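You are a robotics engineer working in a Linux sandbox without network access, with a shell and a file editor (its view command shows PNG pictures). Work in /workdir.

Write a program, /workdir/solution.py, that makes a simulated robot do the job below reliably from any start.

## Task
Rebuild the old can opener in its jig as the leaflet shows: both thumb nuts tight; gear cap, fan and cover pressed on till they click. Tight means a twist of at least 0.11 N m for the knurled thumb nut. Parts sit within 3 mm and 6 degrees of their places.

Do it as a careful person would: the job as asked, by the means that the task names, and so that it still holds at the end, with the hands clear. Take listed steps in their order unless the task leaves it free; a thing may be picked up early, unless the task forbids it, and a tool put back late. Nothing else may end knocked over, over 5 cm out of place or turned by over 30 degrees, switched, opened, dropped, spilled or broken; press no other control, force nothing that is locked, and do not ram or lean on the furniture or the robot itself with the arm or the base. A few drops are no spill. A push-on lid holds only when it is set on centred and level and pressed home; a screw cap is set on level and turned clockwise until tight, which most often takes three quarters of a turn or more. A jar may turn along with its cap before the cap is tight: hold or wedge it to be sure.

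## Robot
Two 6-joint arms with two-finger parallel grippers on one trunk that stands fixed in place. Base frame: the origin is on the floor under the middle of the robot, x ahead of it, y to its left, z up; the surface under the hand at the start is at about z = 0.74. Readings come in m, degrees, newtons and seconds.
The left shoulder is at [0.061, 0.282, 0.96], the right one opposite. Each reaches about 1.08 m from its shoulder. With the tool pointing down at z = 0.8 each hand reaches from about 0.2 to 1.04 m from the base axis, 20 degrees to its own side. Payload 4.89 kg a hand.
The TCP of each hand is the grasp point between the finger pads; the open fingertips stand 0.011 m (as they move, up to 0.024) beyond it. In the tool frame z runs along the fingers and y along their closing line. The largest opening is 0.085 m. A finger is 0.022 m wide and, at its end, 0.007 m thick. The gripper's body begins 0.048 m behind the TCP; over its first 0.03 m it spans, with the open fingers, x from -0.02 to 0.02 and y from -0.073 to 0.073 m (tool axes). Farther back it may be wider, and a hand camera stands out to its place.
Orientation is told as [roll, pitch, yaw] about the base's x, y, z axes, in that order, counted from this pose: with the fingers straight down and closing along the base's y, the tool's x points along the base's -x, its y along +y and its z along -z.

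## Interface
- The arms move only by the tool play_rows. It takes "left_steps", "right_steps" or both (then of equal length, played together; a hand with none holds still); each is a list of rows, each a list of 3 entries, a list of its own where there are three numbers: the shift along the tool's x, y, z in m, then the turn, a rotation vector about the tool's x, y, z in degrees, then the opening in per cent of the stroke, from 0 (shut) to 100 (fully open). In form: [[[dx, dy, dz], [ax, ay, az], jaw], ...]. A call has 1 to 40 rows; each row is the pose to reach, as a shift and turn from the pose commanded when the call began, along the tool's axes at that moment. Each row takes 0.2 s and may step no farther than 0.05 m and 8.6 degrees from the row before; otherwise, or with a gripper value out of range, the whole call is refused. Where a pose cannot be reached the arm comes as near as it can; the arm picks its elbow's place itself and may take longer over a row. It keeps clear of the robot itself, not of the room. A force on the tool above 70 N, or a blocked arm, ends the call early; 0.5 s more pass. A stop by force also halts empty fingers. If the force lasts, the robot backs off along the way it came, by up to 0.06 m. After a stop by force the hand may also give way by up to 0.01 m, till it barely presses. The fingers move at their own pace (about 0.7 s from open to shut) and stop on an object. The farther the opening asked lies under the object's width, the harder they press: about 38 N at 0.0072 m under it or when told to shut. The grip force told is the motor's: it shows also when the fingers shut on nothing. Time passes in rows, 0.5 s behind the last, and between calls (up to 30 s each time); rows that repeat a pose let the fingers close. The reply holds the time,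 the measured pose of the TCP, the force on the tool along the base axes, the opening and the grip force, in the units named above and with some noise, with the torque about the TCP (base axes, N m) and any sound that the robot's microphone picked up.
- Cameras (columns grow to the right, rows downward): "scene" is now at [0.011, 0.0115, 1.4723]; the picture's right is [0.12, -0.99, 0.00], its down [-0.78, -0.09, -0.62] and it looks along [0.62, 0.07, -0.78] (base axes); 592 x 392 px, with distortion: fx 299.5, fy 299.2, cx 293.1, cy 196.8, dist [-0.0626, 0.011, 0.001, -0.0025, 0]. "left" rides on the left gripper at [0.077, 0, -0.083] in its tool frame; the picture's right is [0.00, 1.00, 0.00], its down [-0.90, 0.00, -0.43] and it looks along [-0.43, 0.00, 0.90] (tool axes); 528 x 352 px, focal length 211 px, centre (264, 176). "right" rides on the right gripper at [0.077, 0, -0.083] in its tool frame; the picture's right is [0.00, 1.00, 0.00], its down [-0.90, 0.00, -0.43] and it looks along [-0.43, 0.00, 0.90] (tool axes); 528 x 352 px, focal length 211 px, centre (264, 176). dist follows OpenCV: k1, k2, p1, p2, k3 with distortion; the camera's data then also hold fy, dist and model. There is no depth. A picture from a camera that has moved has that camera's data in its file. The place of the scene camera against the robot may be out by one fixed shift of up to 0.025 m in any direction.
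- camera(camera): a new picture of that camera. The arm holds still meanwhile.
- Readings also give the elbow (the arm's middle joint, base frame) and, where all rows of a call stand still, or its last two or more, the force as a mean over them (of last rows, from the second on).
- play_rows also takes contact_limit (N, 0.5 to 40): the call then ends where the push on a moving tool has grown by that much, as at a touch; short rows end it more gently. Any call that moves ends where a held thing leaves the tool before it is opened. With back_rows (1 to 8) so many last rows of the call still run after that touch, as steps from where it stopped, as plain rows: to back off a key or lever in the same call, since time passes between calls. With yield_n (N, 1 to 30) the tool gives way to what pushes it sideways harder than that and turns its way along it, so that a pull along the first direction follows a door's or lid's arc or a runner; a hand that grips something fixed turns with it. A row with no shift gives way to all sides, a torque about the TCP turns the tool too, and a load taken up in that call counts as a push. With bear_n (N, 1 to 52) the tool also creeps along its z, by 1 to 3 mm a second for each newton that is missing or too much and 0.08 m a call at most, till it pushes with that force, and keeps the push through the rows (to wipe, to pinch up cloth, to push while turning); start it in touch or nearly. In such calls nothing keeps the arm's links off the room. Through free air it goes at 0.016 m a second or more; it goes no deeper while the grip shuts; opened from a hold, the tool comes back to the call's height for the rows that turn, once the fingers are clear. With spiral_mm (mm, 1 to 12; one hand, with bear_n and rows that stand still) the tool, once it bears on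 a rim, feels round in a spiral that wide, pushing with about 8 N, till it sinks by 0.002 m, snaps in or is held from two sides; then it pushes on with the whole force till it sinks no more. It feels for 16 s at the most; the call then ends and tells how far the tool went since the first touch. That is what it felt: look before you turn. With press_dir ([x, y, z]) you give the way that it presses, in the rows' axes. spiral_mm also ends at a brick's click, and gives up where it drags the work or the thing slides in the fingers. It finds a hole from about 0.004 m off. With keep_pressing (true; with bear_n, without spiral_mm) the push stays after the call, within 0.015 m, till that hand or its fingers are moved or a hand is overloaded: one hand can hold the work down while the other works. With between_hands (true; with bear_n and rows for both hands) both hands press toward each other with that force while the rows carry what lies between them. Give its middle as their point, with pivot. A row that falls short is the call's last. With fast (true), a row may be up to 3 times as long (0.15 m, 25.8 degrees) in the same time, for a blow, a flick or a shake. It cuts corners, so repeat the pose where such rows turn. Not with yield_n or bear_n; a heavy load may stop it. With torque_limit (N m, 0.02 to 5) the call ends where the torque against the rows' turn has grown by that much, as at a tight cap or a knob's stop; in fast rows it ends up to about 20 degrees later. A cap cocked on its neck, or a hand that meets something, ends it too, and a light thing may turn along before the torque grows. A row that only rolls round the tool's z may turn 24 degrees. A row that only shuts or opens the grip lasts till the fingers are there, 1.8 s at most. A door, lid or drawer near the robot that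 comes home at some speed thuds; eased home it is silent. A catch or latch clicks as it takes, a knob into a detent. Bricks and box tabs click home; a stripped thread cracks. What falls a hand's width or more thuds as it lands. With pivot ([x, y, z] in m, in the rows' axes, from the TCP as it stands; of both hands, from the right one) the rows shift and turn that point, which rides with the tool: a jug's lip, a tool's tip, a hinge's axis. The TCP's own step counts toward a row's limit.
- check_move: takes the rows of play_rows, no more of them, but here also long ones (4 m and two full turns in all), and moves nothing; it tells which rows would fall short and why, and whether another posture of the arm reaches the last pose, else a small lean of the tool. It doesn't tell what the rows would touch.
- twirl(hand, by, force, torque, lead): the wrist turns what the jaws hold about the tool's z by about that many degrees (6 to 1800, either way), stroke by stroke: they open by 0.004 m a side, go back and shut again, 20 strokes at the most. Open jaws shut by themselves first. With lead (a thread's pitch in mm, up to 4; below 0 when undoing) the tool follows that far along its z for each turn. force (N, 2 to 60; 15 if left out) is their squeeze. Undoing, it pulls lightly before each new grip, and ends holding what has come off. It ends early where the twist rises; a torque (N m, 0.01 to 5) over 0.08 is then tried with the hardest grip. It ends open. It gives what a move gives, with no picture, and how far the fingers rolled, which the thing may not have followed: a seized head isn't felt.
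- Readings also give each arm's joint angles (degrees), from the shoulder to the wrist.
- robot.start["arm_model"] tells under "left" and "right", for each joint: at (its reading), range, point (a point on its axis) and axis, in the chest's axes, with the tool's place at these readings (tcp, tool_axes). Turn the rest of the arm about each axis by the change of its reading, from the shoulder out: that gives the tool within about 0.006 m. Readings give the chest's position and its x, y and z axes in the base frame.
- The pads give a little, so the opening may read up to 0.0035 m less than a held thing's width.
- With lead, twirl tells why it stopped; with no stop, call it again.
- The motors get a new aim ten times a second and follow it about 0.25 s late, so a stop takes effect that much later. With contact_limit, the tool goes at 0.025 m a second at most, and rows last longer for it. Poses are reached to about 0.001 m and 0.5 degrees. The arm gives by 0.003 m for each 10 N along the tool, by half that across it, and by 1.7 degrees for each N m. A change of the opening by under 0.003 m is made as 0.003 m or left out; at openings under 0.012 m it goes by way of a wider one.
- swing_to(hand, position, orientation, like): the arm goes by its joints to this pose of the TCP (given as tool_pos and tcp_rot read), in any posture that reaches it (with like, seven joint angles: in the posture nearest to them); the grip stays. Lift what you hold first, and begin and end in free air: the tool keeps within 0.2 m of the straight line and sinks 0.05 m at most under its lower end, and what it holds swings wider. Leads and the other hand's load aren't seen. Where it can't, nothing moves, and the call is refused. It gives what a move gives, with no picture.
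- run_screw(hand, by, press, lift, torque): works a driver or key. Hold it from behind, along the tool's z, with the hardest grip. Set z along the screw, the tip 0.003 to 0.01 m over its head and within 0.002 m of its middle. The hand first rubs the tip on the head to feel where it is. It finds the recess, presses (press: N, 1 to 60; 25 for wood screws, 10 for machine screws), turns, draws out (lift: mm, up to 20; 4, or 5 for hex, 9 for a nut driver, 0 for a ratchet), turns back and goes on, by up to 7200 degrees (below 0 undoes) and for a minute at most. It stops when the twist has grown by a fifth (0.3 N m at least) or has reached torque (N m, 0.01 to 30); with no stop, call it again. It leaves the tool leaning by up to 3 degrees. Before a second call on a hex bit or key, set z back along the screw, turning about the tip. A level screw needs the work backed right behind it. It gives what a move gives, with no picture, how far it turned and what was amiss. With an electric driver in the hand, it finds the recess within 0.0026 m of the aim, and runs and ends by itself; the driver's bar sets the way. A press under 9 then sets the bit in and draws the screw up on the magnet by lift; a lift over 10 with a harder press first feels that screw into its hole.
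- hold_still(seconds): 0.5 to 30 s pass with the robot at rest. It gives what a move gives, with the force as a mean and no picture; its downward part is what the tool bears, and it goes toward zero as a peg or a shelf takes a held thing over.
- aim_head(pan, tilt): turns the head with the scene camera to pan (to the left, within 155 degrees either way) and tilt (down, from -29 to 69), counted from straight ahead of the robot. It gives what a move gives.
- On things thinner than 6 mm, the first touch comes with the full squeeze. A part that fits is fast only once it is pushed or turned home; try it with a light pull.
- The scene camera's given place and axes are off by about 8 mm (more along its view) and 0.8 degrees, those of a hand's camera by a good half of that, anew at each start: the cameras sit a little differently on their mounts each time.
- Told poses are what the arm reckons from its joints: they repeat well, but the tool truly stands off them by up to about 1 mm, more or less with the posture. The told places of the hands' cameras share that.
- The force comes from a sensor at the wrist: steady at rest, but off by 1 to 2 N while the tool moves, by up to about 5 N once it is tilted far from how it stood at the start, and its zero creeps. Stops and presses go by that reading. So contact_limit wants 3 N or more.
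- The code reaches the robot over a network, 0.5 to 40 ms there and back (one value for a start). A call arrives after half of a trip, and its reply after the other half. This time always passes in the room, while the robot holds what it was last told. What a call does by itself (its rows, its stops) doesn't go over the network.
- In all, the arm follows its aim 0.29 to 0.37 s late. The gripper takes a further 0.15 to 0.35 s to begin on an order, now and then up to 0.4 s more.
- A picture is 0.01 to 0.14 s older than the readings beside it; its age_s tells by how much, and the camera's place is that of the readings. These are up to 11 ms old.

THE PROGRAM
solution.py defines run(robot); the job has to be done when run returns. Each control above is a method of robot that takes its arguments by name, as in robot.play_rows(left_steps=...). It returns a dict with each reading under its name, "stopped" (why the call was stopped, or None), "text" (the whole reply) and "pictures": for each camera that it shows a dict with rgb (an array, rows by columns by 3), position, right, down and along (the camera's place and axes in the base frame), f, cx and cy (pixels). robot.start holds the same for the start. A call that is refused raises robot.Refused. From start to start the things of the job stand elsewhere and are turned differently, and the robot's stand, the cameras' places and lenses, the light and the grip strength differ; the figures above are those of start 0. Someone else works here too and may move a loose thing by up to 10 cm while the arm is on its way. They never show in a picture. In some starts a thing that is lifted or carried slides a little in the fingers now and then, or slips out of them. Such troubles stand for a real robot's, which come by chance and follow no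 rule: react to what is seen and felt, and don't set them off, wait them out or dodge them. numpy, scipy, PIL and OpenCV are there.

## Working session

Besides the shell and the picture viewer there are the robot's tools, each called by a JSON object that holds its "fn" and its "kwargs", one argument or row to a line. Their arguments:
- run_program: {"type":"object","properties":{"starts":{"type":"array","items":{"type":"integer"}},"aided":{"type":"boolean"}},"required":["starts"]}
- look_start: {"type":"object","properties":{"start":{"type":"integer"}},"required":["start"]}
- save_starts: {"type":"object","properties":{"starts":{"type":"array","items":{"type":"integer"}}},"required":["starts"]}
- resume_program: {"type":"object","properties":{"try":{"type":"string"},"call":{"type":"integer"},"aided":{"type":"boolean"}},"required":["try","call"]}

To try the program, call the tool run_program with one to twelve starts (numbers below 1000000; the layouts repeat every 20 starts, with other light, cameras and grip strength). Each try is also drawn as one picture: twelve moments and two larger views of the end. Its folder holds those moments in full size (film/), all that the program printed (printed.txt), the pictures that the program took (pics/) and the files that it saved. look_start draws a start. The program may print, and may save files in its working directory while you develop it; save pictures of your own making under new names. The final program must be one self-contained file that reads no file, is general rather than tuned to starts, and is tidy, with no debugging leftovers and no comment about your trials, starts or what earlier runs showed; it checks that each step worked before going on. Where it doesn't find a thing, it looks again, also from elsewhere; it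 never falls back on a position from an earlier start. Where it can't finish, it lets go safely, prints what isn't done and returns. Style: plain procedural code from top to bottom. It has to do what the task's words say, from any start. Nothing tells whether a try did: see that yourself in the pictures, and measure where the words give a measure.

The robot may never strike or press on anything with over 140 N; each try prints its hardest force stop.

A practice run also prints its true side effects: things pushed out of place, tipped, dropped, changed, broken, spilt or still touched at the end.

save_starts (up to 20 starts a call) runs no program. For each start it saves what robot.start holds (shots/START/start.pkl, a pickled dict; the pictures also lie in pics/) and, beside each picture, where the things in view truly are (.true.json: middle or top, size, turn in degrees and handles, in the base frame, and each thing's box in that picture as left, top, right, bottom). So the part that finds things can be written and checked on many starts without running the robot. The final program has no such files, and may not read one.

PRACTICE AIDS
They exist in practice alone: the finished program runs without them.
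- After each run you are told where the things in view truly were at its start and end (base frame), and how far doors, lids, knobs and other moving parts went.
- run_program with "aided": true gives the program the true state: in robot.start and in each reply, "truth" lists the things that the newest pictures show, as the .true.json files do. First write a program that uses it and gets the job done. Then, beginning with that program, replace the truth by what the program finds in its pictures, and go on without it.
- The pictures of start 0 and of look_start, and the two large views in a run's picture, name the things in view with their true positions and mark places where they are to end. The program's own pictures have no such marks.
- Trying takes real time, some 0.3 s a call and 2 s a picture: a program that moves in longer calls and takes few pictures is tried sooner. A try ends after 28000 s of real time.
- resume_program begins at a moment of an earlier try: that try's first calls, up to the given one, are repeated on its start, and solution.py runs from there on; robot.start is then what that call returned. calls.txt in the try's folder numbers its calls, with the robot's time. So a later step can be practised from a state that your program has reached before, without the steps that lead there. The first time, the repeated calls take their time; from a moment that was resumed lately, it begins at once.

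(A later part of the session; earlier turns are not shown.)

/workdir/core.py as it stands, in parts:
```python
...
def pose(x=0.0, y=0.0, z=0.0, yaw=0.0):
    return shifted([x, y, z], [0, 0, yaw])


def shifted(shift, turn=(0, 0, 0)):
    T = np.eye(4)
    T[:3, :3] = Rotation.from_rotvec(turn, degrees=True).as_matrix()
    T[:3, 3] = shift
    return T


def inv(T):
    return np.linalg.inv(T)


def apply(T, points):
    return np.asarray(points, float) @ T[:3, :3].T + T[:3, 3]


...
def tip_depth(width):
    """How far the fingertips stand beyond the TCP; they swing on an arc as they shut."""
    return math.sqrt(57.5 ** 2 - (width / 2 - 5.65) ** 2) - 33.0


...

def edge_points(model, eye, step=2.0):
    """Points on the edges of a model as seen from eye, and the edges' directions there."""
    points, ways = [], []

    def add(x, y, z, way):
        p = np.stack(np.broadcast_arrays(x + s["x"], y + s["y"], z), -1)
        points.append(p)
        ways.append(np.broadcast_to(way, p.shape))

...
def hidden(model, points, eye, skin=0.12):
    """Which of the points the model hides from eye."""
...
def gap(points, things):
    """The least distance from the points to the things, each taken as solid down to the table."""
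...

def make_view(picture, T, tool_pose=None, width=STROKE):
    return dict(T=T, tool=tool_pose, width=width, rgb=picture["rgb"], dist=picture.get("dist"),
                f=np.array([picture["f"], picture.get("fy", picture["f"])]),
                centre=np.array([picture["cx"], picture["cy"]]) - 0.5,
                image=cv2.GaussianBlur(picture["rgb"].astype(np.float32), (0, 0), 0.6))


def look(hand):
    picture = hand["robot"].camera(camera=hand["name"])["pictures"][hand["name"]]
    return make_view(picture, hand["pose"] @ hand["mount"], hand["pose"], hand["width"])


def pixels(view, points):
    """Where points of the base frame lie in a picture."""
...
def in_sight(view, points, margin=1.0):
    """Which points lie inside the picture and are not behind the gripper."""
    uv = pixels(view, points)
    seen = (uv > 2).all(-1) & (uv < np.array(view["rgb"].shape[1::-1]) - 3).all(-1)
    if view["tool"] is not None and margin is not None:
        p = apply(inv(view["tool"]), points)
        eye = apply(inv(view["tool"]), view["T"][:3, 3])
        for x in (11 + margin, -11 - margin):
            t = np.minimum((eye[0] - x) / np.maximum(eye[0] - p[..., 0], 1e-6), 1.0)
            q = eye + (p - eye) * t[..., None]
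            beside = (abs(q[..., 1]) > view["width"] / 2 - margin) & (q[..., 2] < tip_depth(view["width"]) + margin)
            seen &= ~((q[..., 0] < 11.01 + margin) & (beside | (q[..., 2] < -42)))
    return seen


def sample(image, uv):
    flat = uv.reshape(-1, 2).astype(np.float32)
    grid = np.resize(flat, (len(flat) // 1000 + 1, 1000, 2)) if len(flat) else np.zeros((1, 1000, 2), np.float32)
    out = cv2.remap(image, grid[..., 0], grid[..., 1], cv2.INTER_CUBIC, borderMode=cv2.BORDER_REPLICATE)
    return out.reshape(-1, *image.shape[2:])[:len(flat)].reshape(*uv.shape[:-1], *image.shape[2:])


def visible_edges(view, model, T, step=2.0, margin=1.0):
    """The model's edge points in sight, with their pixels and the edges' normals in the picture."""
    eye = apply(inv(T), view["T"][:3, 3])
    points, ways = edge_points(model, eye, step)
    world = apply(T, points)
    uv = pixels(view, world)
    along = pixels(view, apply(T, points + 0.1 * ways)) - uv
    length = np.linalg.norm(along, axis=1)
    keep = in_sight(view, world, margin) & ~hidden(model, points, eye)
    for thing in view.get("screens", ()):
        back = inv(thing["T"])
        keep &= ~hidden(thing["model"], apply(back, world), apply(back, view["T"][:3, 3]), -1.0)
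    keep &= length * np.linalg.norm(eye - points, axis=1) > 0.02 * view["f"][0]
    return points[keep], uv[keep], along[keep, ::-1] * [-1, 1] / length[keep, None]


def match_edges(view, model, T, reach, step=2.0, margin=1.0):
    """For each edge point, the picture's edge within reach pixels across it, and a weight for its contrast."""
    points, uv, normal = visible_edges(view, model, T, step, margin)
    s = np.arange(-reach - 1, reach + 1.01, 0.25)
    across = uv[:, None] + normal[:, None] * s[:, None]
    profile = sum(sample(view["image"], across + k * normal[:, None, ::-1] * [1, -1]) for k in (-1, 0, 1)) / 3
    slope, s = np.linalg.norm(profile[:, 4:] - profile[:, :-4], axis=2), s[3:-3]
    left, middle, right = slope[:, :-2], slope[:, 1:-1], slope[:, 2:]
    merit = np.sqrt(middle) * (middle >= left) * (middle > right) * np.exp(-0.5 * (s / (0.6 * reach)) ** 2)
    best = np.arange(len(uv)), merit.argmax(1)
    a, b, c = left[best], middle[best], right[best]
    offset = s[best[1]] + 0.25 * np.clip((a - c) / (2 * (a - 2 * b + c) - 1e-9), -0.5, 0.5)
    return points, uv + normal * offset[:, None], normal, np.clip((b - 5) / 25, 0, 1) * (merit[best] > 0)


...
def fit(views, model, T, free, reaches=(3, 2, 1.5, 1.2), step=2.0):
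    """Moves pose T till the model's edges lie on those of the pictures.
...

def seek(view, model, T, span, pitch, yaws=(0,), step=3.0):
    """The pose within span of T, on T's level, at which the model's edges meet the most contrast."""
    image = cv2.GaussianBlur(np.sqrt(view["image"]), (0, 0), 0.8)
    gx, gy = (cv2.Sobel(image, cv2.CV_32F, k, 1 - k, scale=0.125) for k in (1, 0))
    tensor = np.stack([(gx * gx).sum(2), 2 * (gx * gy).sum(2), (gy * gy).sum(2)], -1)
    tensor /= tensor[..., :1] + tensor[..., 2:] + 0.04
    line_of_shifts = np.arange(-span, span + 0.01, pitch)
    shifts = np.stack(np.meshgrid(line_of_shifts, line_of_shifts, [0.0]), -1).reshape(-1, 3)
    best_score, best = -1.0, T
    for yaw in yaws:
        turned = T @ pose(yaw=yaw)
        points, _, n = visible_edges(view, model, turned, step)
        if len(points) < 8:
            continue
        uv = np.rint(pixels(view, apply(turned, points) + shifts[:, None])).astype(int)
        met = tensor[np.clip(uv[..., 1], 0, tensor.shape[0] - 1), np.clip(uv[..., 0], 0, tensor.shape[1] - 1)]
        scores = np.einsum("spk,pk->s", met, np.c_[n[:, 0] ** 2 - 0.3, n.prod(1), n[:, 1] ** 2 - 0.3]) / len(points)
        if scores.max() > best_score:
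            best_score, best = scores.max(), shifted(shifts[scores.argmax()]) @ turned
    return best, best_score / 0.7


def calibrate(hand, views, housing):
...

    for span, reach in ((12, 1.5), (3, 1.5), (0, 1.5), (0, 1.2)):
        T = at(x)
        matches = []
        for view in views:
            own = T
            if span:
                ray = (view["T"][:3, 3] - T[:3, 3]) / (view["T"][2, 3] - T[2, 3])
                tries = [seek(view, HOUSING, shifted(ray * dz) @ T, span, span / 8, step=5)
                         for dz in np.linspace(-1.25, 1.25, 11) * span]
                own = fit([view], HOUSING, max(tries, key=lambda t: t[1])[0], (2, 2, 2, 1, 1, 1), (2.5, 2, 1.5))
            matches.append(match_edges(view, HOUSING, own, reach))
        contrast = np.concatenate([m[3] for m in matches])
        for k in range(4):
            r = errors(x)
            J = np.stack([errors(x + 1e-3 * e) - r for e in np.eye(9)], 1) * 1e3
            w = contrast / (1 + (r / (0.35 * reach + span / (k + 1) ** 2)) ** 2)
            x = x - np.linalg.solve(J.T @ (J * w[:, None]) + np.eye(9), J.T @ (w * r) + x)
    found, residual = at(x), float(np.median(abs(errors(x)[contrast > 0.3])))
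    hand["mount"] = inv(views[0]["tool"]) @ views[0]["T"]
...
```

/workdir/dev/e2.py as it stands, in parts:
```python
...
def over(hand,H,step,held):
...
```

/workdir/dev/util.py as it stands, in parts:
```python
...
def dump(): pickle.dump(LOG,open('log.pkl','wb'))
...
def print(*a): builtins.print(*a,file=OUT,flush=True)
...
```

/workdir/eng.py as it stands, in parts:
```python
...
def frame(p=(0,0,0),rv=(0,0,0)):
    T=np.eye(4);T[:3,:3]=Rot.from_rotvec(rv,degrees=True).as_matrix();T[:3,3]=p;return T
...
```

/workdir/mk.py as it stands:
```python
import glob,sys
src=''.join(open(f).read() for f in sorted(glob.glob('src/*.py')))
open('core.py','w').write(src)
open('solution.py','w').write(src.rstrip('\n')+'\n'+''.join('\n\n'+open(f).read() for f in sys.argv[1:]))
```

View /workdir/v/b.png

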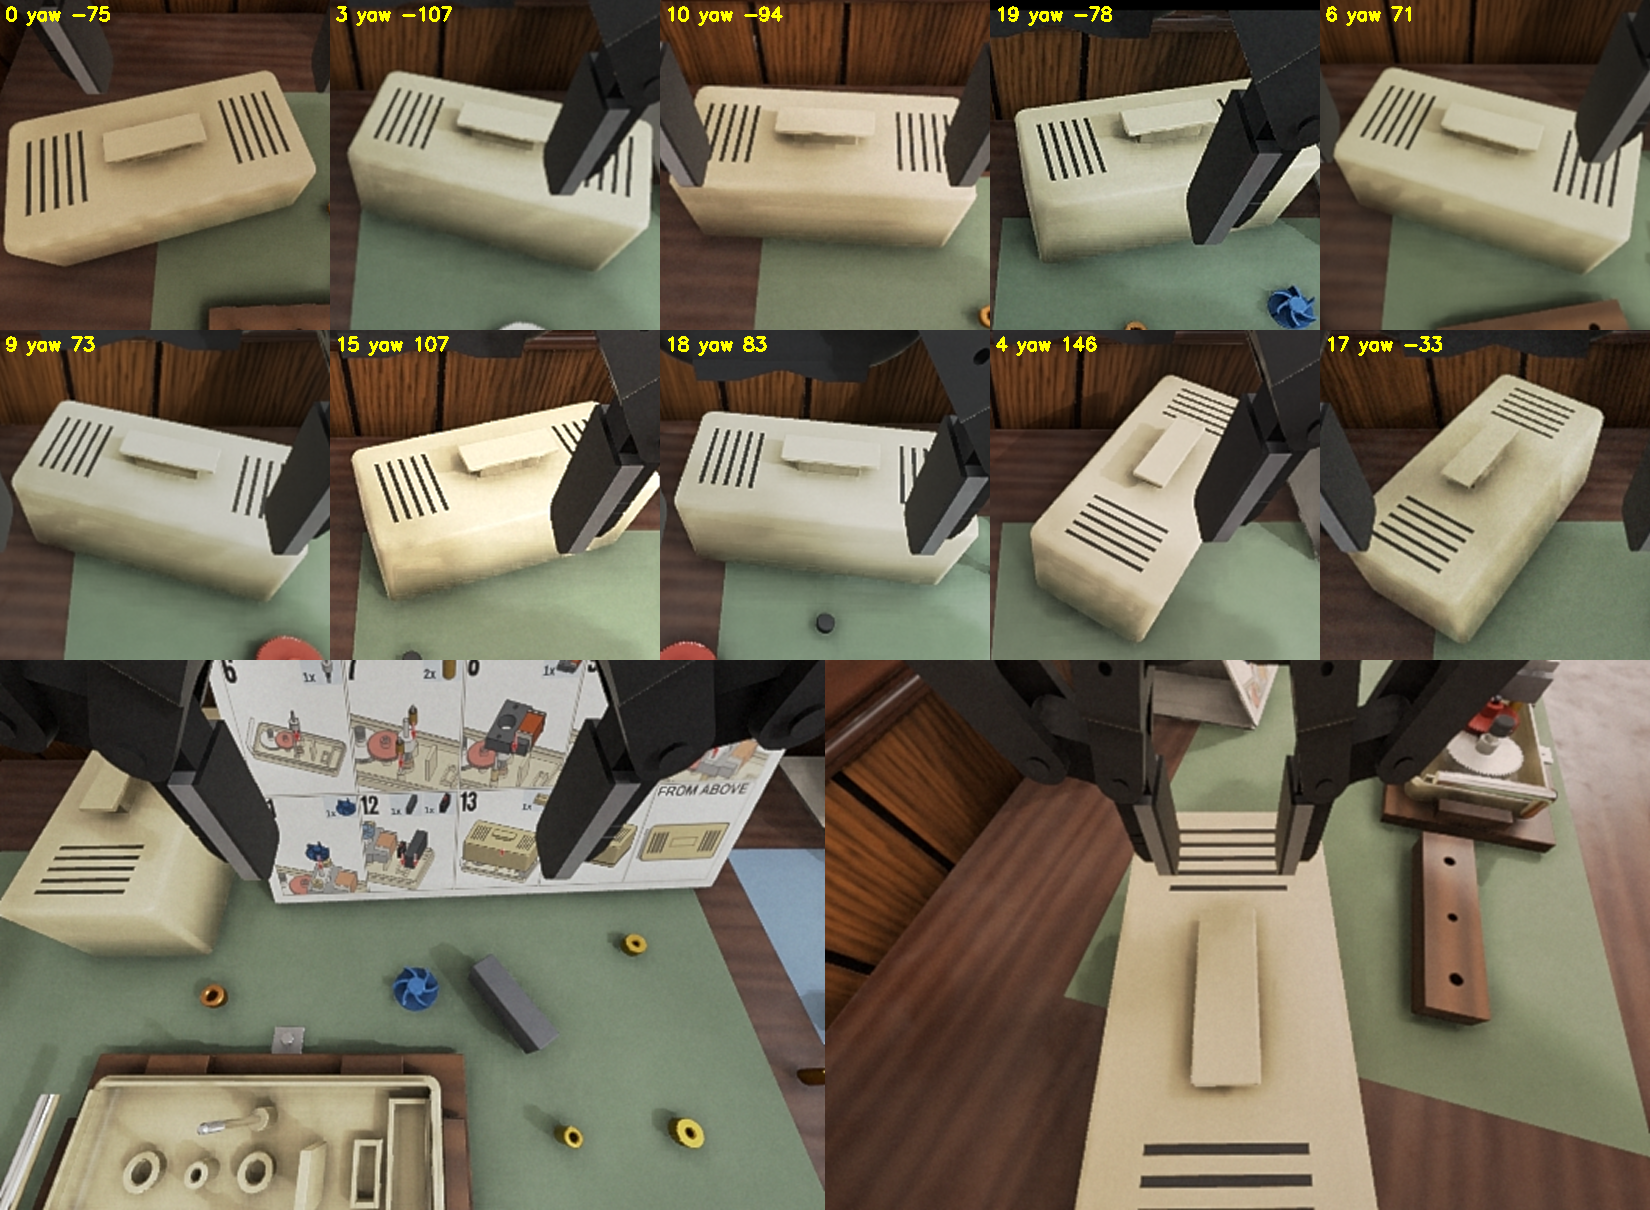

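```bash
cd /workdir; cat > src/10_head.py <<'E'
"""Rebuilds the old can opener in its jig, in the order of the leaflet.

Lengths are in millimetres and angles in degrees. A pose is a 4 x 4 matrix. Every part is described as a few
cylinders and boxes; these shapes serve to find it in the pictures, to measure it and to keep clear of it.
The housing's frame lies on the table under the rotor's boss, with x away from the robot and y to the left.
"""
import math

import cv2
import numpy as np
from scipy.ndimage import gaussian_filter, maximum_filter
from scipy.spatial.transform import Rotation

TABLE = 740.0
STROKE = 85.0
DOWN = np.diag([-1.0, 1.0, -1.0, 1.0])


class Trouble(Exception):
    """A step did not go as planned."""


E
cat > src/20_shapes.py <<'E'
# ---------------------------------------------------------------- the kit and the bench

def cyl(r, z0, z1, x=0.0, y=0.0, bore=0.0):
    return dict(round=True, x=x, y=y, a=r, b=r, z0=z0, z1=z1, hole=bore)


def box(a, b, z0, z1, x=0.0, y=0.0, wall=0.0):
    """A box of half sizes a and b; with a wall it is an open frame."""
    return dict(round=False, x=x, y=y, a=a, b=b, z0=z0, z1=z1, hole=wall)


def part(model, colour, mark, size, width, low, aside=0.0, belly=None, two_ended=False):
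    """A kind of part, with its foot at the origin.

    It shows a patch of that colour and size around the point mark. The fingers close on it along its y, across that
    width, with their tips low above its foot and aside from its middle; belly gives the height and width at which
    they take it when it has fallen over.
    """
    return dict(model=model, colour=colour, mark=np.array(mark, float), size=size, width=width, low=low, aside=aside,
                belly=belly or (low + 4, width), two_ended=two_ended, round=model[0]["round"],
                top=max(s["z1"] for s in model))


PARTS = {
    "cover": part([box(117, 56, 0, 78), box(38, 13.1, 92, 94.3)]
                  + [box(1.65, 31.7, 78, 78, x=side * x) for side in (-1, 1) for x in range(60, 101, 10)],
                  "cream", (0, 0, 78), 70, width=26, low=80),
    "holder": part([box(71.7, 15.6, 0, 19.9), cyl(3.4, 19.9, 19.9, x=48), cyl(3.9, 20, 47.7, x=-48),
                    cyl(2.85, 20, 49.6)], "wood", (0, 0, 20), 40, width=31, low=2),
    "stator": part([box(19.5, 38, 0, 20), box(15, 34, 0, 20, x=35), box(15, 19, 0, 29.5, x=38), cyl(14, 20, 20),
                    cyl(3, 20, 20, y=30), cyl(3, 20, 20, y=-30)], "copper", (38, 0, 29), 16, width=76, low=3, aside=8),
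    "gear": part([cyl(31.7, 0, 8.4), cyl(7.5, 8.4, 17.8, bore=4)], "white", (0, 0, 9), 30, width=15, low=9.7),
    "idler": part([cyl(27.4, 12, 17.2), cyl(7.1, 17.2, 26, bore=3.1), cyl(7.5, 0, 12)],
                  "red", (0, 0, 17), 27, width=14, low=18.3),
    "weight": part([box(10, 38, 0, 32)], "grey", (0, 0, 28), 26, width=76, low=20, belly=(16, 76), two_ended=True),
    "bridge": part([box(9, 38, 0, 8), cyl(4.5, 8, 8), cyl(3.05, 8, 8, y=30), cyl(3.05, 8, 8, y=-30)],
                   "white", (0, 0, 8), 26, width=76, low=1.5, two_ended=True),
    "fan": part([cyl(18.85, 0, 1.6), cyl(7, 11, 12)], "blue", (0, 0, 7), 18, width=38, low=1.5),
    "rotor": part([cyl(12.9, 38.8, 57), cyl(4, 57, 84), cyl(6.7, 18.6, 38.8), cyl(4, 0, 18.6)],
                  "white", (0, 0, 55), 13, width=8, low=60, belly=(48, 26)),
    "switch": part([box(5, 14, 0, 20), box(2, 3, 20, 23)], "black", (0, 0, 16), 11, width=28, low=12, aside=7),
    "bush": part([cyl(9, 7.3, 15, bore=4.3), cyl(5.8, 0, 7.3)], "bronze", (0, 0, 13), 9, width=18, low=8.5),
    "nut": part([cyl(8.7, 0, 10, bore=2.9)], "brass", (0, 0, 8), 9, width=18, low=3, belly=(5, 18), two_ended=True),
    "spacer": part([cyl(6, 0, 20, bore=2.8)], "brass", (0, 0, 16), 7, width=12, low=11, two_ended=True),
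    "cap": part([cyl(7.8, 0, 9.7), cyl(3.9, 0, 0)], "black", (0, 0, 8), 8, width=16, low=2),
    "shaft": part([cyl(3.9, 0, 43.7)], "steel", (0, 0, 25), 8, width=8, low=24, two_ended=True),
    "pin": part([cyl(2.85, 0, 45.6)], "black", (0, 0, 25), 8, width=6, low=24, two_ended=True)}

# Against the green mat, as logarithms: red over green, blue over green and brightness; then how far each may be off.
COLOURS = {
    "cream": (0.11, 0.07, 0.40, 0.06, 0.08, 0.20), "white": (0.10, 0.17, 0.45, 0.07, 0.07, 0.20),
    "steel": (0.10, 0.17, 0.10, 0.07, 0.07, 0.45), "grey": (0.09, 0.20, -0.15, 0.07, 0.07, 0.25),
    "black": (0.10, 0.17, -0.75, 0.08, 0.09, 0.35), "wood": (0.45, -0.03, -0.35, 0.13, 0.10, 0.35),
    "red": (0.90, 0.00, -0.25, 0.20, 0.15, 0.40), "blue": (-0.30, 0.45, -0.05, 0.20, 0.20, 0.50),
    "copper": (0.55, -0.45, -0.10, 0.18, 0.30, 0.45), "bronze": (0.42, -0.35, -0.15, 0.15, 0.20, 0.50),
    "brass": (0.22, -0.50, -0.10, 0.12, 0.28, 0.50)}

FITTINGS = [
    cyl(10.75, 17, 24.2, y=72, bore=6.2), cyl(10.75, 17, 24.2, bore=6.2), cyl(6.8, 17, 31.7, y=33, bore=3.15),
    cyl(6.5, 17, 35, x=30), cyl(6.5, 17, 35, x=-30), cyl(2.5, 35, 95.7, x=30), cyl(2.5, 35, 95.7, x=-30),
    box(15.9, 2.95, 17, 54.9, y=-39), box(17.65, 8.75, 17, 24.7, y=-70, wall=3.1),
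    box(41.7, 13.65, 17, 26.8, y=-96.8, wall=3)]
HOUSING = FITTINGS + [box(49.5, 111.45, 36.8, 36.8), box(55.9, 118.3, 30, 30)]
JIG = [box(74, 140, 0, 17), box(58, 8, 0, 60, y=127), box(96, 12, 0, 6)] + [
    s for side in (-1, 1) for s in (box(3.5, 118, 0, 37, x=side * 53), box(56, 3.5, 0, 37, y=side * 115),
                                    box(8, 92, 0, 28, x=side * 64), box(30, 10, 0, 28, y=side * 128))]
LEAFLET = [box(120, 205, 0, 20 * (k + 1), x=336 + 10.2 * k, y=-162) for k in range(13)]
TAP_KIT = [cyl(22, 0, 40, x=95, y=-470), box(22, 22, 0, 25, x=-55, y=-505), box(22, 22, 0, 25, x=10, y=-505),
           box(190, 200, 0, 90, x=85, y=-730)]
WALLS = [box(900, 50, 0, 900, y=640), box(50, 900, 0, 900, x=490)]


E
python3 - <<'E'
s=open('/workdir/src/50_eye.py').read()
a=s.index('def make_view'); b=s.index('def look(')
s=s[:a]+'''def make_view(picture, T, tool_pose=None, width=STROKE):
    """A picture with its camera's pose T, and for each pixel the way and the sharpness of the edge through it."""
    image = cv2.GaussianBlur(picture["rgb"].astype(np.float32), (0, 0), 0.6)
    soft = cv2.GaussianBlur(np.sqrt(image), (0, 0), 0.8)
    gx, gy = (cv2.Sobel(soft, cv2.CV_32F, k, 1 - k, scale=0.125) for k in (1, 0))
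    edges = np.stack([(gx * gx).sum(2), 2 * (gx * gy).sum(2), (gy * gy).sum(2)], -1)
    return dict(T=T, tool=tool_pose, width=width, image=image, edges=edges / (edges[..., :1] + edges[..., 2:] + 0.04),
                f=np.array([picture["f"], picture.get("fy", picture["f"])]), dist=picture.get("dist"),
                centre=np.array([picture["cx"], picture["cy"]]) - 0.5, screens=[])


'''+s[b:]
s=s.replace('view["rgb"].shape','view["image"].shape')
s=s.replace('''    seen = (uv > 2).all(-1) & (uv < np.array(view["image"].shape[1::-1]) - 3).all(-1)
    if view["tool"] is not None and margin is not None:
        p = apply(inv(view["tool"]), points)
        eye = apply(inv(view["tool"]), view["T"][:3, 3])
        for x in (11 + margin, -11 - margin):
            t = np.minimum((eye[0] - x) / np.maximum(eye[0] - p[..., 0], 1e-6), 1.0)
            q = eye + (p - eye) * t[..., None]
            beside = (abs(q[..., 1]) > view["width"] / 2 - margin) & (q[..., 2] < tip_depth(view["width"]) + margin)
            seen &= ~((q[..., 0] < 11.01 + margin) & (beside | (q[..., 2] < -42)))
    return seen
''','''    seen = (uv > 2).all(1) & (uv < np.array(view["image"].shape[1::-1]) - 3).all(1)
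    p = apply(inv(view["tool"]), points)
    eye = apply(inv(view["tool"]), view["T"][:3, 3])
    for x in (11 + margin, -11 - margin):
        t = np.minimum((eye[0] - x) / np.maximum(eye[0] - p[:, 0], 1e-6), 1.0)
        q = eye + (p - eye) * t[:, None]
        beside = (abs(q[:, 1]) > view["width"] / 2 - margin) & (q[:, 2] < tip_depth(view["width"]) + margin)
        seen &= ~((q[:, 0] < 11.01 + margin) & (beside | (q[:, 2] < -42)))
    for thing in view["screens"]:
        back = inv(thing["T"])
        seen[seen] = ~hidden(thing["model"], apply(back, points[seen]), apply(back, view["T"][:3, 3]), -margin)
    return seen
''').replace('are not behind the gripper.','are not behind the gripper or one of the view\'s screens.')
s=s.replace('''    for thing in view.get("screens", ()):
        back = inv(thing["T"])
        keep &= ~hidden(thing["model"], apply(back, world), apply(back, view["T"][:3, 3]), -1.0)
''','')
s=s.replace('step=2.0, margin=1.0):','step=2.0):').replace('in_sight(view, world, margin)','in_sight(view, world)').replace('T, step, margin)','T, step)')
a=s.index('def seek(')
s=s[:a]+'''def lattice(span, pitch, rises=(0.0,)):
    """Level shifts of up to span, on one or more heights."""
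    steps = np.arange(-span, span + 0.01, pitch)
    return np.stack(np.meshgrid(steps, steps, rises), -1).reshape(-1, 3)


def seek(views, model, poses, shifts=np.zeros((1, 3)), step=3.0):
    """Of the poses and their shifts, the one at which the model's edges best meet the pictures', and its score."""
    best, best_score = poses[0], 0.0
    for T in poses:
        scores, count = np.zeros(len(shifts)), 0
        for view in views:
            points, _, n = visible_edges(view, model, T, step)
            uv = np.rint(pixels(view, apply(T, points) + shifts[:, None])).astype(int)
            u, v = np.moveaxis(np.clip(uv, 0, np.array(view["image"].shape[1::-1]) - 1), -1, 0)
            wanted = np.c_[n[:, 0] ** 2 - 0.3, n.prod(1), n[:, 1] ** 2 - 0.3] / 0.7
            scores += np.einsum("spk,pk->s", view["edges"][v, u], wanted)
            count += len(points)
        scores /= count + 5
        if scores.max() > best_score:
            best, best_score = shifted(shifts[scores.argmax()]) @ T, scores.max()
    return best, best_score


def turned(T, yaws):
    return [T @ pose(yaw=yaw) for yaw in yaws]


'''
open('/workdir/src/50_eye.py','w').write(s)
s=open('/workdir/src/55_cal.py').read()
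s=s.replace('''                tries = [seek(view, HOUSING, shifted(ray * dz) @ T, span, span / 8, step=5)
                         for dz in np.linspace(-1.25, 1.25, 11) * span]
                own = fit([view], HOUSING, max(tries, key=lambda t: t[1])[0], (2, 2, 2, 1, 1, 1), (2.5, 2, 1.5))
''','''                poses = [shifted(ray * dz) @ T for dz in np.linspace(-1.25, 1.25, 11) * span]
                own = seek([view], HOUSING, poses, lattice(span, span / 8), 5)[0]
                own = fit([view], HOUSING, own, (2, 2, 2, 1, 1, 1), (2.5, 2, 1.5))
''')
open('/workdir/src/55_cal.py','w').write(s+'\n' if not s.endswith('\n\n\n') else s)
E
cat > src/60_find.py <<'E'
# ---------------------------------------------------------------- finding the parts

def mat_colour(views, housing):
    points = apply(housing, [(x, side * y, 0) for x in range(-90, 200, 10) for y in range(160, 350, 10)
                             for side in (-1, 1)])
    return np.median(np.vstack([sample(v["image"], pixels(v, points[in_sight(v, points)])) for v in views]), 0)


def likeness(view, colour):
    """How well each pixel matches a colour."""
    red, green, blue = np.moveaxis(np.log((view["image"] + 8) / (view["mat"] + 8)), -1, 0)
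    tint = np.stack([red - green, blue - green, (red + green + blue) / 3], -1)
    off = (tint - COLOURS[colour][:3]) / COLOURS[colour][3:]
    return (np.exp(-0.5 * (off ** 2).sum(-1)) * view.get("fresh", 1.0)).astype(np.float32)


def spots(views, kind, housing, heights, taken, count):
    """The places on the bench where the pictures agree best on a patch of the part's colour and size."""
    x, y = np.arange(-330, 400, 3.0), np.arange(-560, 570, 3.0)
    grid = apply(housing, np.stack(np.meshgrid(x, y, heights, indexing="ij"), -1))
    points = grid.reshape(-1, 3)
    votes, weights = np.zeros(len(points)), np.full(len(points), 0.15)
    for view in views:
        distance = np.linalg.norm(points - view["T"][:3, 3], axis=1)
        seen = distance < 600
        seen[seen] = in_sight(view, points[seen], 4.0)
        weight = (300 / distance[seen]) ** 2
        votes[seen] += weight * sample(likeness(view, PARTS[kind]["colour"]), pixels(view, points[seen]))
        weights[seen] += weight
    votes = ((votes / weights) ** 2).reshape(grid.shape[:3])
    blur = np.array([1, 1, 0]) * PARTS[kind]["size"] / 3
    patch = gaussian_filter(votes, 0.55 * blur) - gaussian_filter(votes, 1.1 * blur)
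    peaks = (patch == maximum_filter(patch, (5, 5, len(heights) * 2))) & (patch > 0.001)
    found = grid[peaks][np.argsort(-patch[peaks])]
    return found[gap(found[:, None], taken) > 1.0][:count]


def nearest_views(views, point, count=4):
    seeing = [v for v in views if in_sight(v, point[None], 4.0)[0]]
    return sorted(seeing, key=lambda v: np.linalg.norm(v["T"][:3, 3] - point))[:count]


def recognise_upright(views, kind, spot):
    """The pose and the score of a part that stands on the table with its mark near the spot."""
    spec = PARTS[kind]
    views = nearest_views(views, spot)
    if len(views) < 2:
        return pose(*spot), 0.0
    yaws = [0] if spec["round"] else range(0, 360 if kind in ("stator", "holder") else 180, 6)
    poses = [pose(*spot[:2], TABLE, yaw) @ pose(-spec["mark"][0]) for yaw in yaws]
    span = 3 + 0.45 * spec["size"]
    T = seek(views, spec["model"], poses, lattice(span, max(1.0, span / 10)), 2 + spec["size"] / 10)[0]
    T = fit(views, spec["model"], T, (3, 3, 0, 0, 0, 0 if spec["round"] else 3), (2.5, 1.5))
    return seek(views, spec["model"], [T], step=2.0)


E
cat > dl.py <<'E'
import os
os.environ['OMP_NUM_THREADS']='1';os.environ['OPENBLAS_NUM_THREADS']='1'
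from core import *
import pickle,glob,json,re,sys,time
np.set_printoptions(precision=2,suppress=True,linewidth=160)
def log(s): return pickle.load(open(glob.glob(f'runs/00[78]_start{s}/log.pkl')[0],'rb'))
def grid(ims,n,fn):
    ims=list(ims)
    while len(ims)%n: ims.append(ims[0]*0)
    cv2.imwrite(fn,np.vstack([np.hstack(ims[i:i+n]) for i in range(0,len(ims),n)])[:,:,::-1])
def overlay(v,items,k=4,box=None,step=2.0,centre=None):
    im=cv2.resize(v['rgb'],None,fx=k,fy=k,interpolation=cv2.INTER_CUBIC); U=[np.zeros((0,2))]
    for model,T in items:
        uv=visible_edges(v,model,T,step)[1]; U.append(uv)
        for a in uv: cv2.circle(im,tuple(((a+.5)*k*16-8).astype(int)),16,(255,0,255),-1,cv2.LINE_AA,4)
    uv=np.vstack(U)
    if box is not None:
        c=(uv.min(0)+uv.max(0))/2*k if len(uv) else np.zeros(2)
        if centre is not None: c=pixels(v,centre)*k
        im=cv2.getRectSubPix(im,box,tuple(map(float,c)))
    return np.ascontiguousarray(im[::-1,::-1])
M0=np.eye(4); M0[:3,:3]=Rotation.from_matrix(np.array([[0,1,0],[-.9,0,-.43],[-.43,0,.9]]).T).as_matrix(); M0[:3,3]=[77,0,-83]
def cals(): return pickle.load(open('cals_tool.pkl','rb'))
def views(s,C=None):
    C=C or cals(); out=[]
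    for e in log(s):
        v=make_view(e['pic'],e['tool']@M0@C[s][e['hand']][0],e['tool'],e['width']); v.update(hand=e['hand'],tag=e['tag'],truth=e['truth'],rgb=e['pic']['rgb']); out.append(v)
    return out
def crop(v,P,half,size=300):
    u,w=pixels(v,np.array(P,float)); d=apply(inv(v['T']),P)[2]; half=half*v['f'][0]/d; k=size/(2*half)
    return cv2.warpAffine(v['rgb'],np.array([[-1/k,0,u+half],[0,-1/k,w+half]]),(size,size),flags=cv2.INTER_CUBIC|cv2.WARP_INVERSE_MAP)
def rlog(d):
    L=pickle.load(open(f'runs/{d}/log.pkl','rb'))
    return [{**v,**{k:x for k,x in make_view(dict(rgb=v['rgb'],f=1,cx=0,cy=0),v['T']).items() if k in('image','edges','screens')}} for v in L]
E
cat > t1.py <<'E'
from dl import *
C=cals(); TH=pickle.load(open('things.pkl','rb')); out={}
for s in map(int,sys.argv[2:]):
    t0=time.time(); V=views(s,C); H=C[s]['right'][1]
    for hand in ('left','right'):
        W=[v for v in V if v['hand']==hand]; m=mat_colour(W,H)
        for v in W: v['mat']=m; v['screens']=[dict(T=H,model=[box(56,118,0,36),box(70,138,0,14)])]
    V=[v for v in V if v['tag']=='survey']; taken=[dict(T=H,model=[box(70,138,0,100)]+LEAFLET+TAP_KIT)]; res=[]
    for kind,spec in PARTS.items():
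        if kind in('shaft','pin'): continue
        for i,p in enumerate(spots(V,kind,H,[spec['mark'][2]],taken,6)):
            T,sc=recognise_upright(V,kind,p); res.append((kind,i,T,sc,p))
    out[s]=res; print(s,time.time()-t0,flush=True)
pickle.dump(out,open(sys.argv[1],'wb'))
E
cat > t2.py <<'E'
from dl import *
import collections
TH=pickle.load(open('things.pkl','rb')); R={**pickle.load(open('o1','rb')),**pickle.load(open('o2','rb'))}; G=collections.defaultdict(list); B=collections.defaultdict(list)
for s,res in R.items():
    ths=TH[s]+[dict(kind='holder',T=t['T']) for t in TH[s] if t['kind']=='pin']
    for t in ths:
        if t['kind'] in('shaft','pin'): continue
        m=[r for r in res if r[0]==t['kind'] and np.linalg.norm((r[2]-t['T'])[:2,3])<5]
        if not m: print('MISS',s,t['kind'],t['T'][:2,3],[(r[1],np.linalg.norm((r[2]-t['T'])[:2,3]).round(),round(r[3],2)) for r in res if r[0]==t['kind']][:3]); continue
        r=max(m,key=lambda r:r[3]); G[t['kind']].append((r[3],min(x[1] for x in m),np.linalg.norm((r[2]-t['T'])[:2,3]),s))
    for r in res:
        d=[np.linalg.norm((r[2]-t['T'])[:2,3]) for t in ths]; t=ths[np.argmin(d)]
        if not any(x['kind']==r[0] and e<5 for x,e in zip(ths,d)): B[r[0]].append((round(float(r[3]),2),r[1],t['kind'] if min(d)<45 else '-',s))
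for k in G:
    g=np.array(G[k]); print(f'{k:7s} score',np.percentile(g[:,0],[0,10,50]),'rank',g[:,1].max(),'err %.1f'%g[:,2].max(),'| false',sorted(B[k],reverse=True)[:4])
E
python3 mk.py; (python3 t1.py o1 0 1 2 3 4 5 6 7 8 9 | tail -1 & python3 t1.py o2 10 11 12 13 14 15 16 17 18 19 | tail -1; wait); python3 t2.py
```

```text
19 25.589367628097534
9 15.036838054656982
MISS 0 rotor [501. -59.] [(0, np.float64(430.0), 0.0), (1, np.float64(435.0), np.float64(0.22)), (2, np.float64(361.0), np.float64(0.07))]
MISS 0 cover [766. 351.] [(0, np.float64(34.0), np.float64(0.36)), (1, np.float64(14.0), np.float64(0.55)), (2, np.float64(954.0), 0.0)]
MISS 0 holder [630. 239.] [(0, np.float64(646.0), np.float64(0.19)), (1, np.float64(8.0), np.float64(0.44)), (2, np.float64(9.0), np.float64(0.43))]
MISS 1 cap [340. 311.] [(0, np.float64(614.0), 0.0), (1, np.float64(593.0), 0.0), (2, np.float64(608.0), 0.0)]
MISS 1 cover [884. 238.] [(0, np.float64(16.0), 0.0), (1, np.float64(655.0), 0.0), (2, np.float64(849.0), 0.0)]
MISS 2 holder [642. 357.] [(0, np.float64(51.0), np.float64(0.35)), (1, np.float64(672.0), np.float64(0.21)), (2, np.float64(293.0), np.float64(0.21))]
MISS 3 switch [ 512. -157.] [(0, np.float64(661.0), np.float64(0.31)), (1, np.float64(372.0), np.float64(0.35)), (2, np.float64(358.0), np.float64(0.32))]
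MISS 3 cover [920. 333.] [(0, np.float64(43.0), 0.0), (1, np.float64(83.0), 0.0), (2, np.float64(922.0), 0.0)]
MISS 3 holder [655. 372.] [(0, np.float64(14.0), np.float64(0.42)), (1, np.float64(684.0), np.float64(0.25)), (2, np.float64(252.0), 0.0)]
MISS 4 rotor [833. -82.] [(0, np.float64(373.0), 0.0), (1, np.float64(324.0), np.float64(0.12)), (2, np.float64(128.0), np.float64(0.27))]
MISS 4 switch [ 641. -451.] [(0, np.float64(928.0), 0.0), (1, np.float64(260.0), np.float64(0.3)), (2, np.float64(292.0), 0.0)]
MISS 4 cover [929. 214.] [(0, np.float64(67.0), 0.0), (1, np.float64(42.0), 0.0), (2, np.float64(741.0), np.float64(0.25))]
MISS 5 cover [982. 347.] [(0, np.float64(43.0), np.float64(0.31)), (1, np.float64(614.0), 0.0), (2, np.float64(690.0), 0.0)]
MISS 5 holder [737. 290.] [(0, np.float64(283.0), 0.0), (1, np.float64(295.0), 0.0), (2, np.float64(641.0), np.float64(0.2))]
MISS 7 rotor [845.  -9.] [(0, np.float64(249.0), np.float64(0.19)), (1, np.float64(304.0), np.float64(0.2)), (2, np.float64(166.0), np.float64(0.36))]
MISS 7 bridge [ 784. -290.] [(0, np.float64(404.0), np.float64(0.33)), (1, np.float64(225.0), np.float64(0.33)), (2, np.float64(173.0), np.float64(0.33))]
MISS 7 cover [1018.  313.] [(0, np.float64(12.0), 0.0), (1, np.float64(642.0), np.float64(0.17)), (2, np.float64(977.0), 0.0)]
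MISS 7 holder [764. 272.] [(0, np.float64(47.0), np.float64(0.33)), (1, np.float64(303.0), 0.0), (2, np.float64(671.0), np.float64(0.26))]
MISS 8 cover [921. 203.] [(0, np.float64(41.0), np.float64(0.39)), (1, np.float64(716.0), 0.0), (2, np.float64(654.0), 0.0)]
MISS 9 bridge [ 809. -183.] [(0, np.float64(703.0), np.float64(0.31)), (1, np.float64(469.0), np.float64(0.24)), (2, np.float64(535.0), np.float64(0.21))]
MISS 9 cover [924. 374.] [(0, np.float64(39.0), 0.0), (1, np.float64(588.0), 0.0), (2, np.float64(779.0), 0.0)]
MISS 10 cover [912. 300.] [(0, np.float64(39.0), 0.0), (1, np.float64(975.0), 0.0), (2, np.float64(808.0), 0.0)]
MISS 10 holder [629. 277.] [(0, np.float64(365.0), np.float64(0.33)), (1, np.float64(9.0), np.float64(0.43)), (2, np.float64(692.0), np.float64(0.18))]
MISS 12 switch [ 651. -254.] [(0, np.float64(630.0), np.float64(0.25)), (1, np.float64(299.0), 0.0), (2, np.float64(426.0), np.float64(0.38))]
MISS 14 cover [915. 315.] [(0, np.float64(40.0), np.float64(0.33)), (1, np.float64(948.0), 0.0), (2, np.float64(776.0), 0.0)]
MISS 15 cover [940. 233.] [(0, np.float64(79.0), 0.0), (1, np.float64(71.0), 0.0), (2, np.float64(681.0), 0.0)]
MISS 15 holder [651. 240.] [(0, np.float64(650.0), np.float64(0.24)), (1, np.float64(15.0), np.float64(0.38)), (2, np.float64(6.0), np.float64(0.47))]
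MISS 16 rotor [769.  14.] [(0, np.float64(411.0), 0.0), (1, np.float64(242.0), np.float64(0.18)), (2, np.float64(319.0), np.float64(0.19))]
MISS 16 cover [849. 307.] [(0, np.float64(17.0), np.float64(0.53)), (1, np.float64(924.0), 0.0), (2, np.float64(576.0), 0.0)]
MISS 17 cover [879. 316.] [(0, np.float64(56.0), 0.0), (1, np.float64(90.0), 0.0), (2, np.float64(838.0), np.float64(0.27))]
MISS 18 cover [922. 317.] [(0, np.float64(19.0), 0.0), (1, np.float64(573.0), 0.0), (2, np.float64(366.0), 0.0)]
MISS 19 cover [959. 217.] [(0, np.float64(73.0), 0.0), (1, np.float64(254.0), np.float64(0.3)), (2, np.float64(68.0), 0.0)]
MISS 19 holder [707. 256.] [(0, np.float64(17.0), np.float64(0.32)), (1, np.float64(654.0), np.float64(0.19)), (2, np.float64(266.0), np.float64(0.2))]
bush    score [0.71 0.8  0.84] rank 2.0 err 1.0 | false [(0.78, 3, 'nut', 8), (0.61, 3, 'nut', 15), (0.54, 3, 'spacer', 12), (0.52, 2, 'spacer', 2)]
gear    score [0.77 0.78 0.81] rank 2.0 err 1.0 | false [(0.4, 1, '-', 14), (0.39, 2, '-', 2), (0.38, 5, 'stator', 17), (0.35, 5, 'stator', 13)]
idler   score [0.68 0.77 0.84] rank 0.0 err 1.5 | false [(0.43, 1, 'switch', 13), (0.39, 1, 'switch', 10), (0.37, 1, 'switch', 2), (0.36, 1, 'switch', 14)]
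spacer  score [0.63 0.72 0.78] rank 4.0 err 1.5 | false [(0.61, 5, 'bush', 12), (0.6, 4, 'bush', 12), (0.58, 5, 'bush', 15), (0.58, 5, 'bush', 1)]
stator  score [0.67 0.69 0.73] rank 1.0 err 1.3 | false [(0.38, 3, 'shaft', 10), (0.37, 2, '-', 11), (0.36, 5, 'shaft', 8), (0.36, 5, 'shaft', 4)]
bridge  score [0.83 0.84 0.88] rank 3.0 err 0.9 | false [(0.5, 1, '-', 14), (0.48, 4, '-', 8), (0.46, 2, '-', 14), (0.45, 5, '-', 0)]
switch  score [0.61 0.65 0.67] rank 4.0 err 1.5 | false [(0.52, 2, '-', 16), (0.51, 5, '-', 0), (0.5, 5, '-', 12), (0.49, 5, '-', 4)]
weight  score [0.65 0.7  0.73] rank 1.0 err 1.4 | false [(0.51, 1, 'stator', 12), (0.5, 1, 'stator', 11), (0.5, 1, 'stator', 9), (0.5, 1, 'stator', 4)]
cap     score [0.64 0.66 0.71] rank 4.0 err 1.3 | false [(0.57, 5, 'switch', 9), (0.57, 3, 'switch', 13), (0.57, 1, 'switch', 14), (0.56, 3, 'switch', 17)]
nut     score [0.74 0.78 0.82] rank 2.0 err 1.8 | false [(0.69, 5, 'bush', 18), (0.68, 4, 'bush', 0), (0.66, 5, 'bush', 12), (0.66, 4, 'bush', 17)]
fan     score [0.73 0.79 0.81] rank 0.0 err 1.4 | false [(0.56, 3, '-', 16), (0.56, 3, '-', 11), (0.56, 2, '-', 10), (0.56, 2, '-', 5)]
rotor   score [0.   0.3  0.71] rank 5.0 err 3.6 | false [(0.36, 2, '-', 7), (0.3, 5, '-', 1), (0.28, 4, 'spacer', 6), (0.28, 2, '-', 2)]
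holder  score [0.47 0.48 0.53] rank 2.0 err 4.5 | false [(0.49, 1, 'pin', 13), (0.48, 3, 'pin', 9), (0.47, 2, 'pin', 15), (0.46, 2, 'pin', 17)]
cover   score [0.85 0.85 0.85] rank 1.0 err 0.5 | false [(0.55, 1, 'cover', 0), (0.53, 0, 'cover', 16), (0.51, 0, '-', 12), (0.47, 0, 'cover', 6)]
```

```bash
cd /workdir; cat > t3.py <<'E'
from dl import *
import core
C=cals(); TH=pickle.load(open('things.pkl','rb')); ims=[]; cr=[]
g0=core.gaussian_filter; S={}
def g(v,s): S['v']=v; return g0(v,s)
core.gaussian_filter=g
for s,kind in ((0,'rotor'),(7,'bridge'),(3,'switch'),(1,'cap'),(5,'holder'),(9,'cover')):
    V=views(s,C); H=C[s]['right'][1]
    for hand in ('left','right'):
        W=[v for v in V if v['hand']==hand]; m=mat_colour(W,H)
        for v in W: v['mat']=m; v['screens']=[dict(T=H,model=[box(56,118,0,36),box(70,138,0,14)])]
    V=[v for v in V if v['tag']=='survey']; taken=[dict(T=H,model=[box(70,138,0,100)]+LEAFLET+TAP_KIT)]
    P=spots(V,kind,H,[PARTS[kind]['mark'][2]],taken,6); im=np.repeat((np.sqrt(S['v'].clip(0,1))*255).astype('u1'),3,2).copy()
    t=[t for t in TH[s] if t['kind']==kind.replace('holder','pin')][0]
    for p,c in [(p,(255,0,0)) for p in P]+[(t['T'][:3,3],(0,255,0))]:
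        q=apply(inv(H),p); cv2.circle(im,(int((q[1]+560)/3),int((q[0]+330)/3)),9,c,1)
    ims.append(cv2.resize(im[::-1,::-1],(600,390)))
    if len(cr)<6:
        t=[t for t in TH[s] if t['kind']=='pin'][0]; u=[t for t in TH[s] if t['kind']=='shaft'][0]; d=(t['T']-u['T'])[:2,3]; T=pose(*t['T'][:2,3],TABLE,np.degrees(np.arctan2(d[1],d[0])))
        W=nearest_views(V,T[:3,3]); cr.append(overlay(W[0],[(PARTS['holder']['model'],T)],4,(600,260),4)); print(seek(W,PARTS['holder']['model'],[T])[1])
cv2.imwrite('v/a.png',np.vstack([np.hstack(ims[:3]),np.hstack(ims[3:]),np.hstack(cr[:3]),np.hstack(cr[3:])])[:,:,::-1])
E
python3 t3.py
```

```text
0.4332539596134039
0.4614957057272166
0.4968309310207081
0.5093455904149107
0.45177554681367676
0.4863364045201025
```

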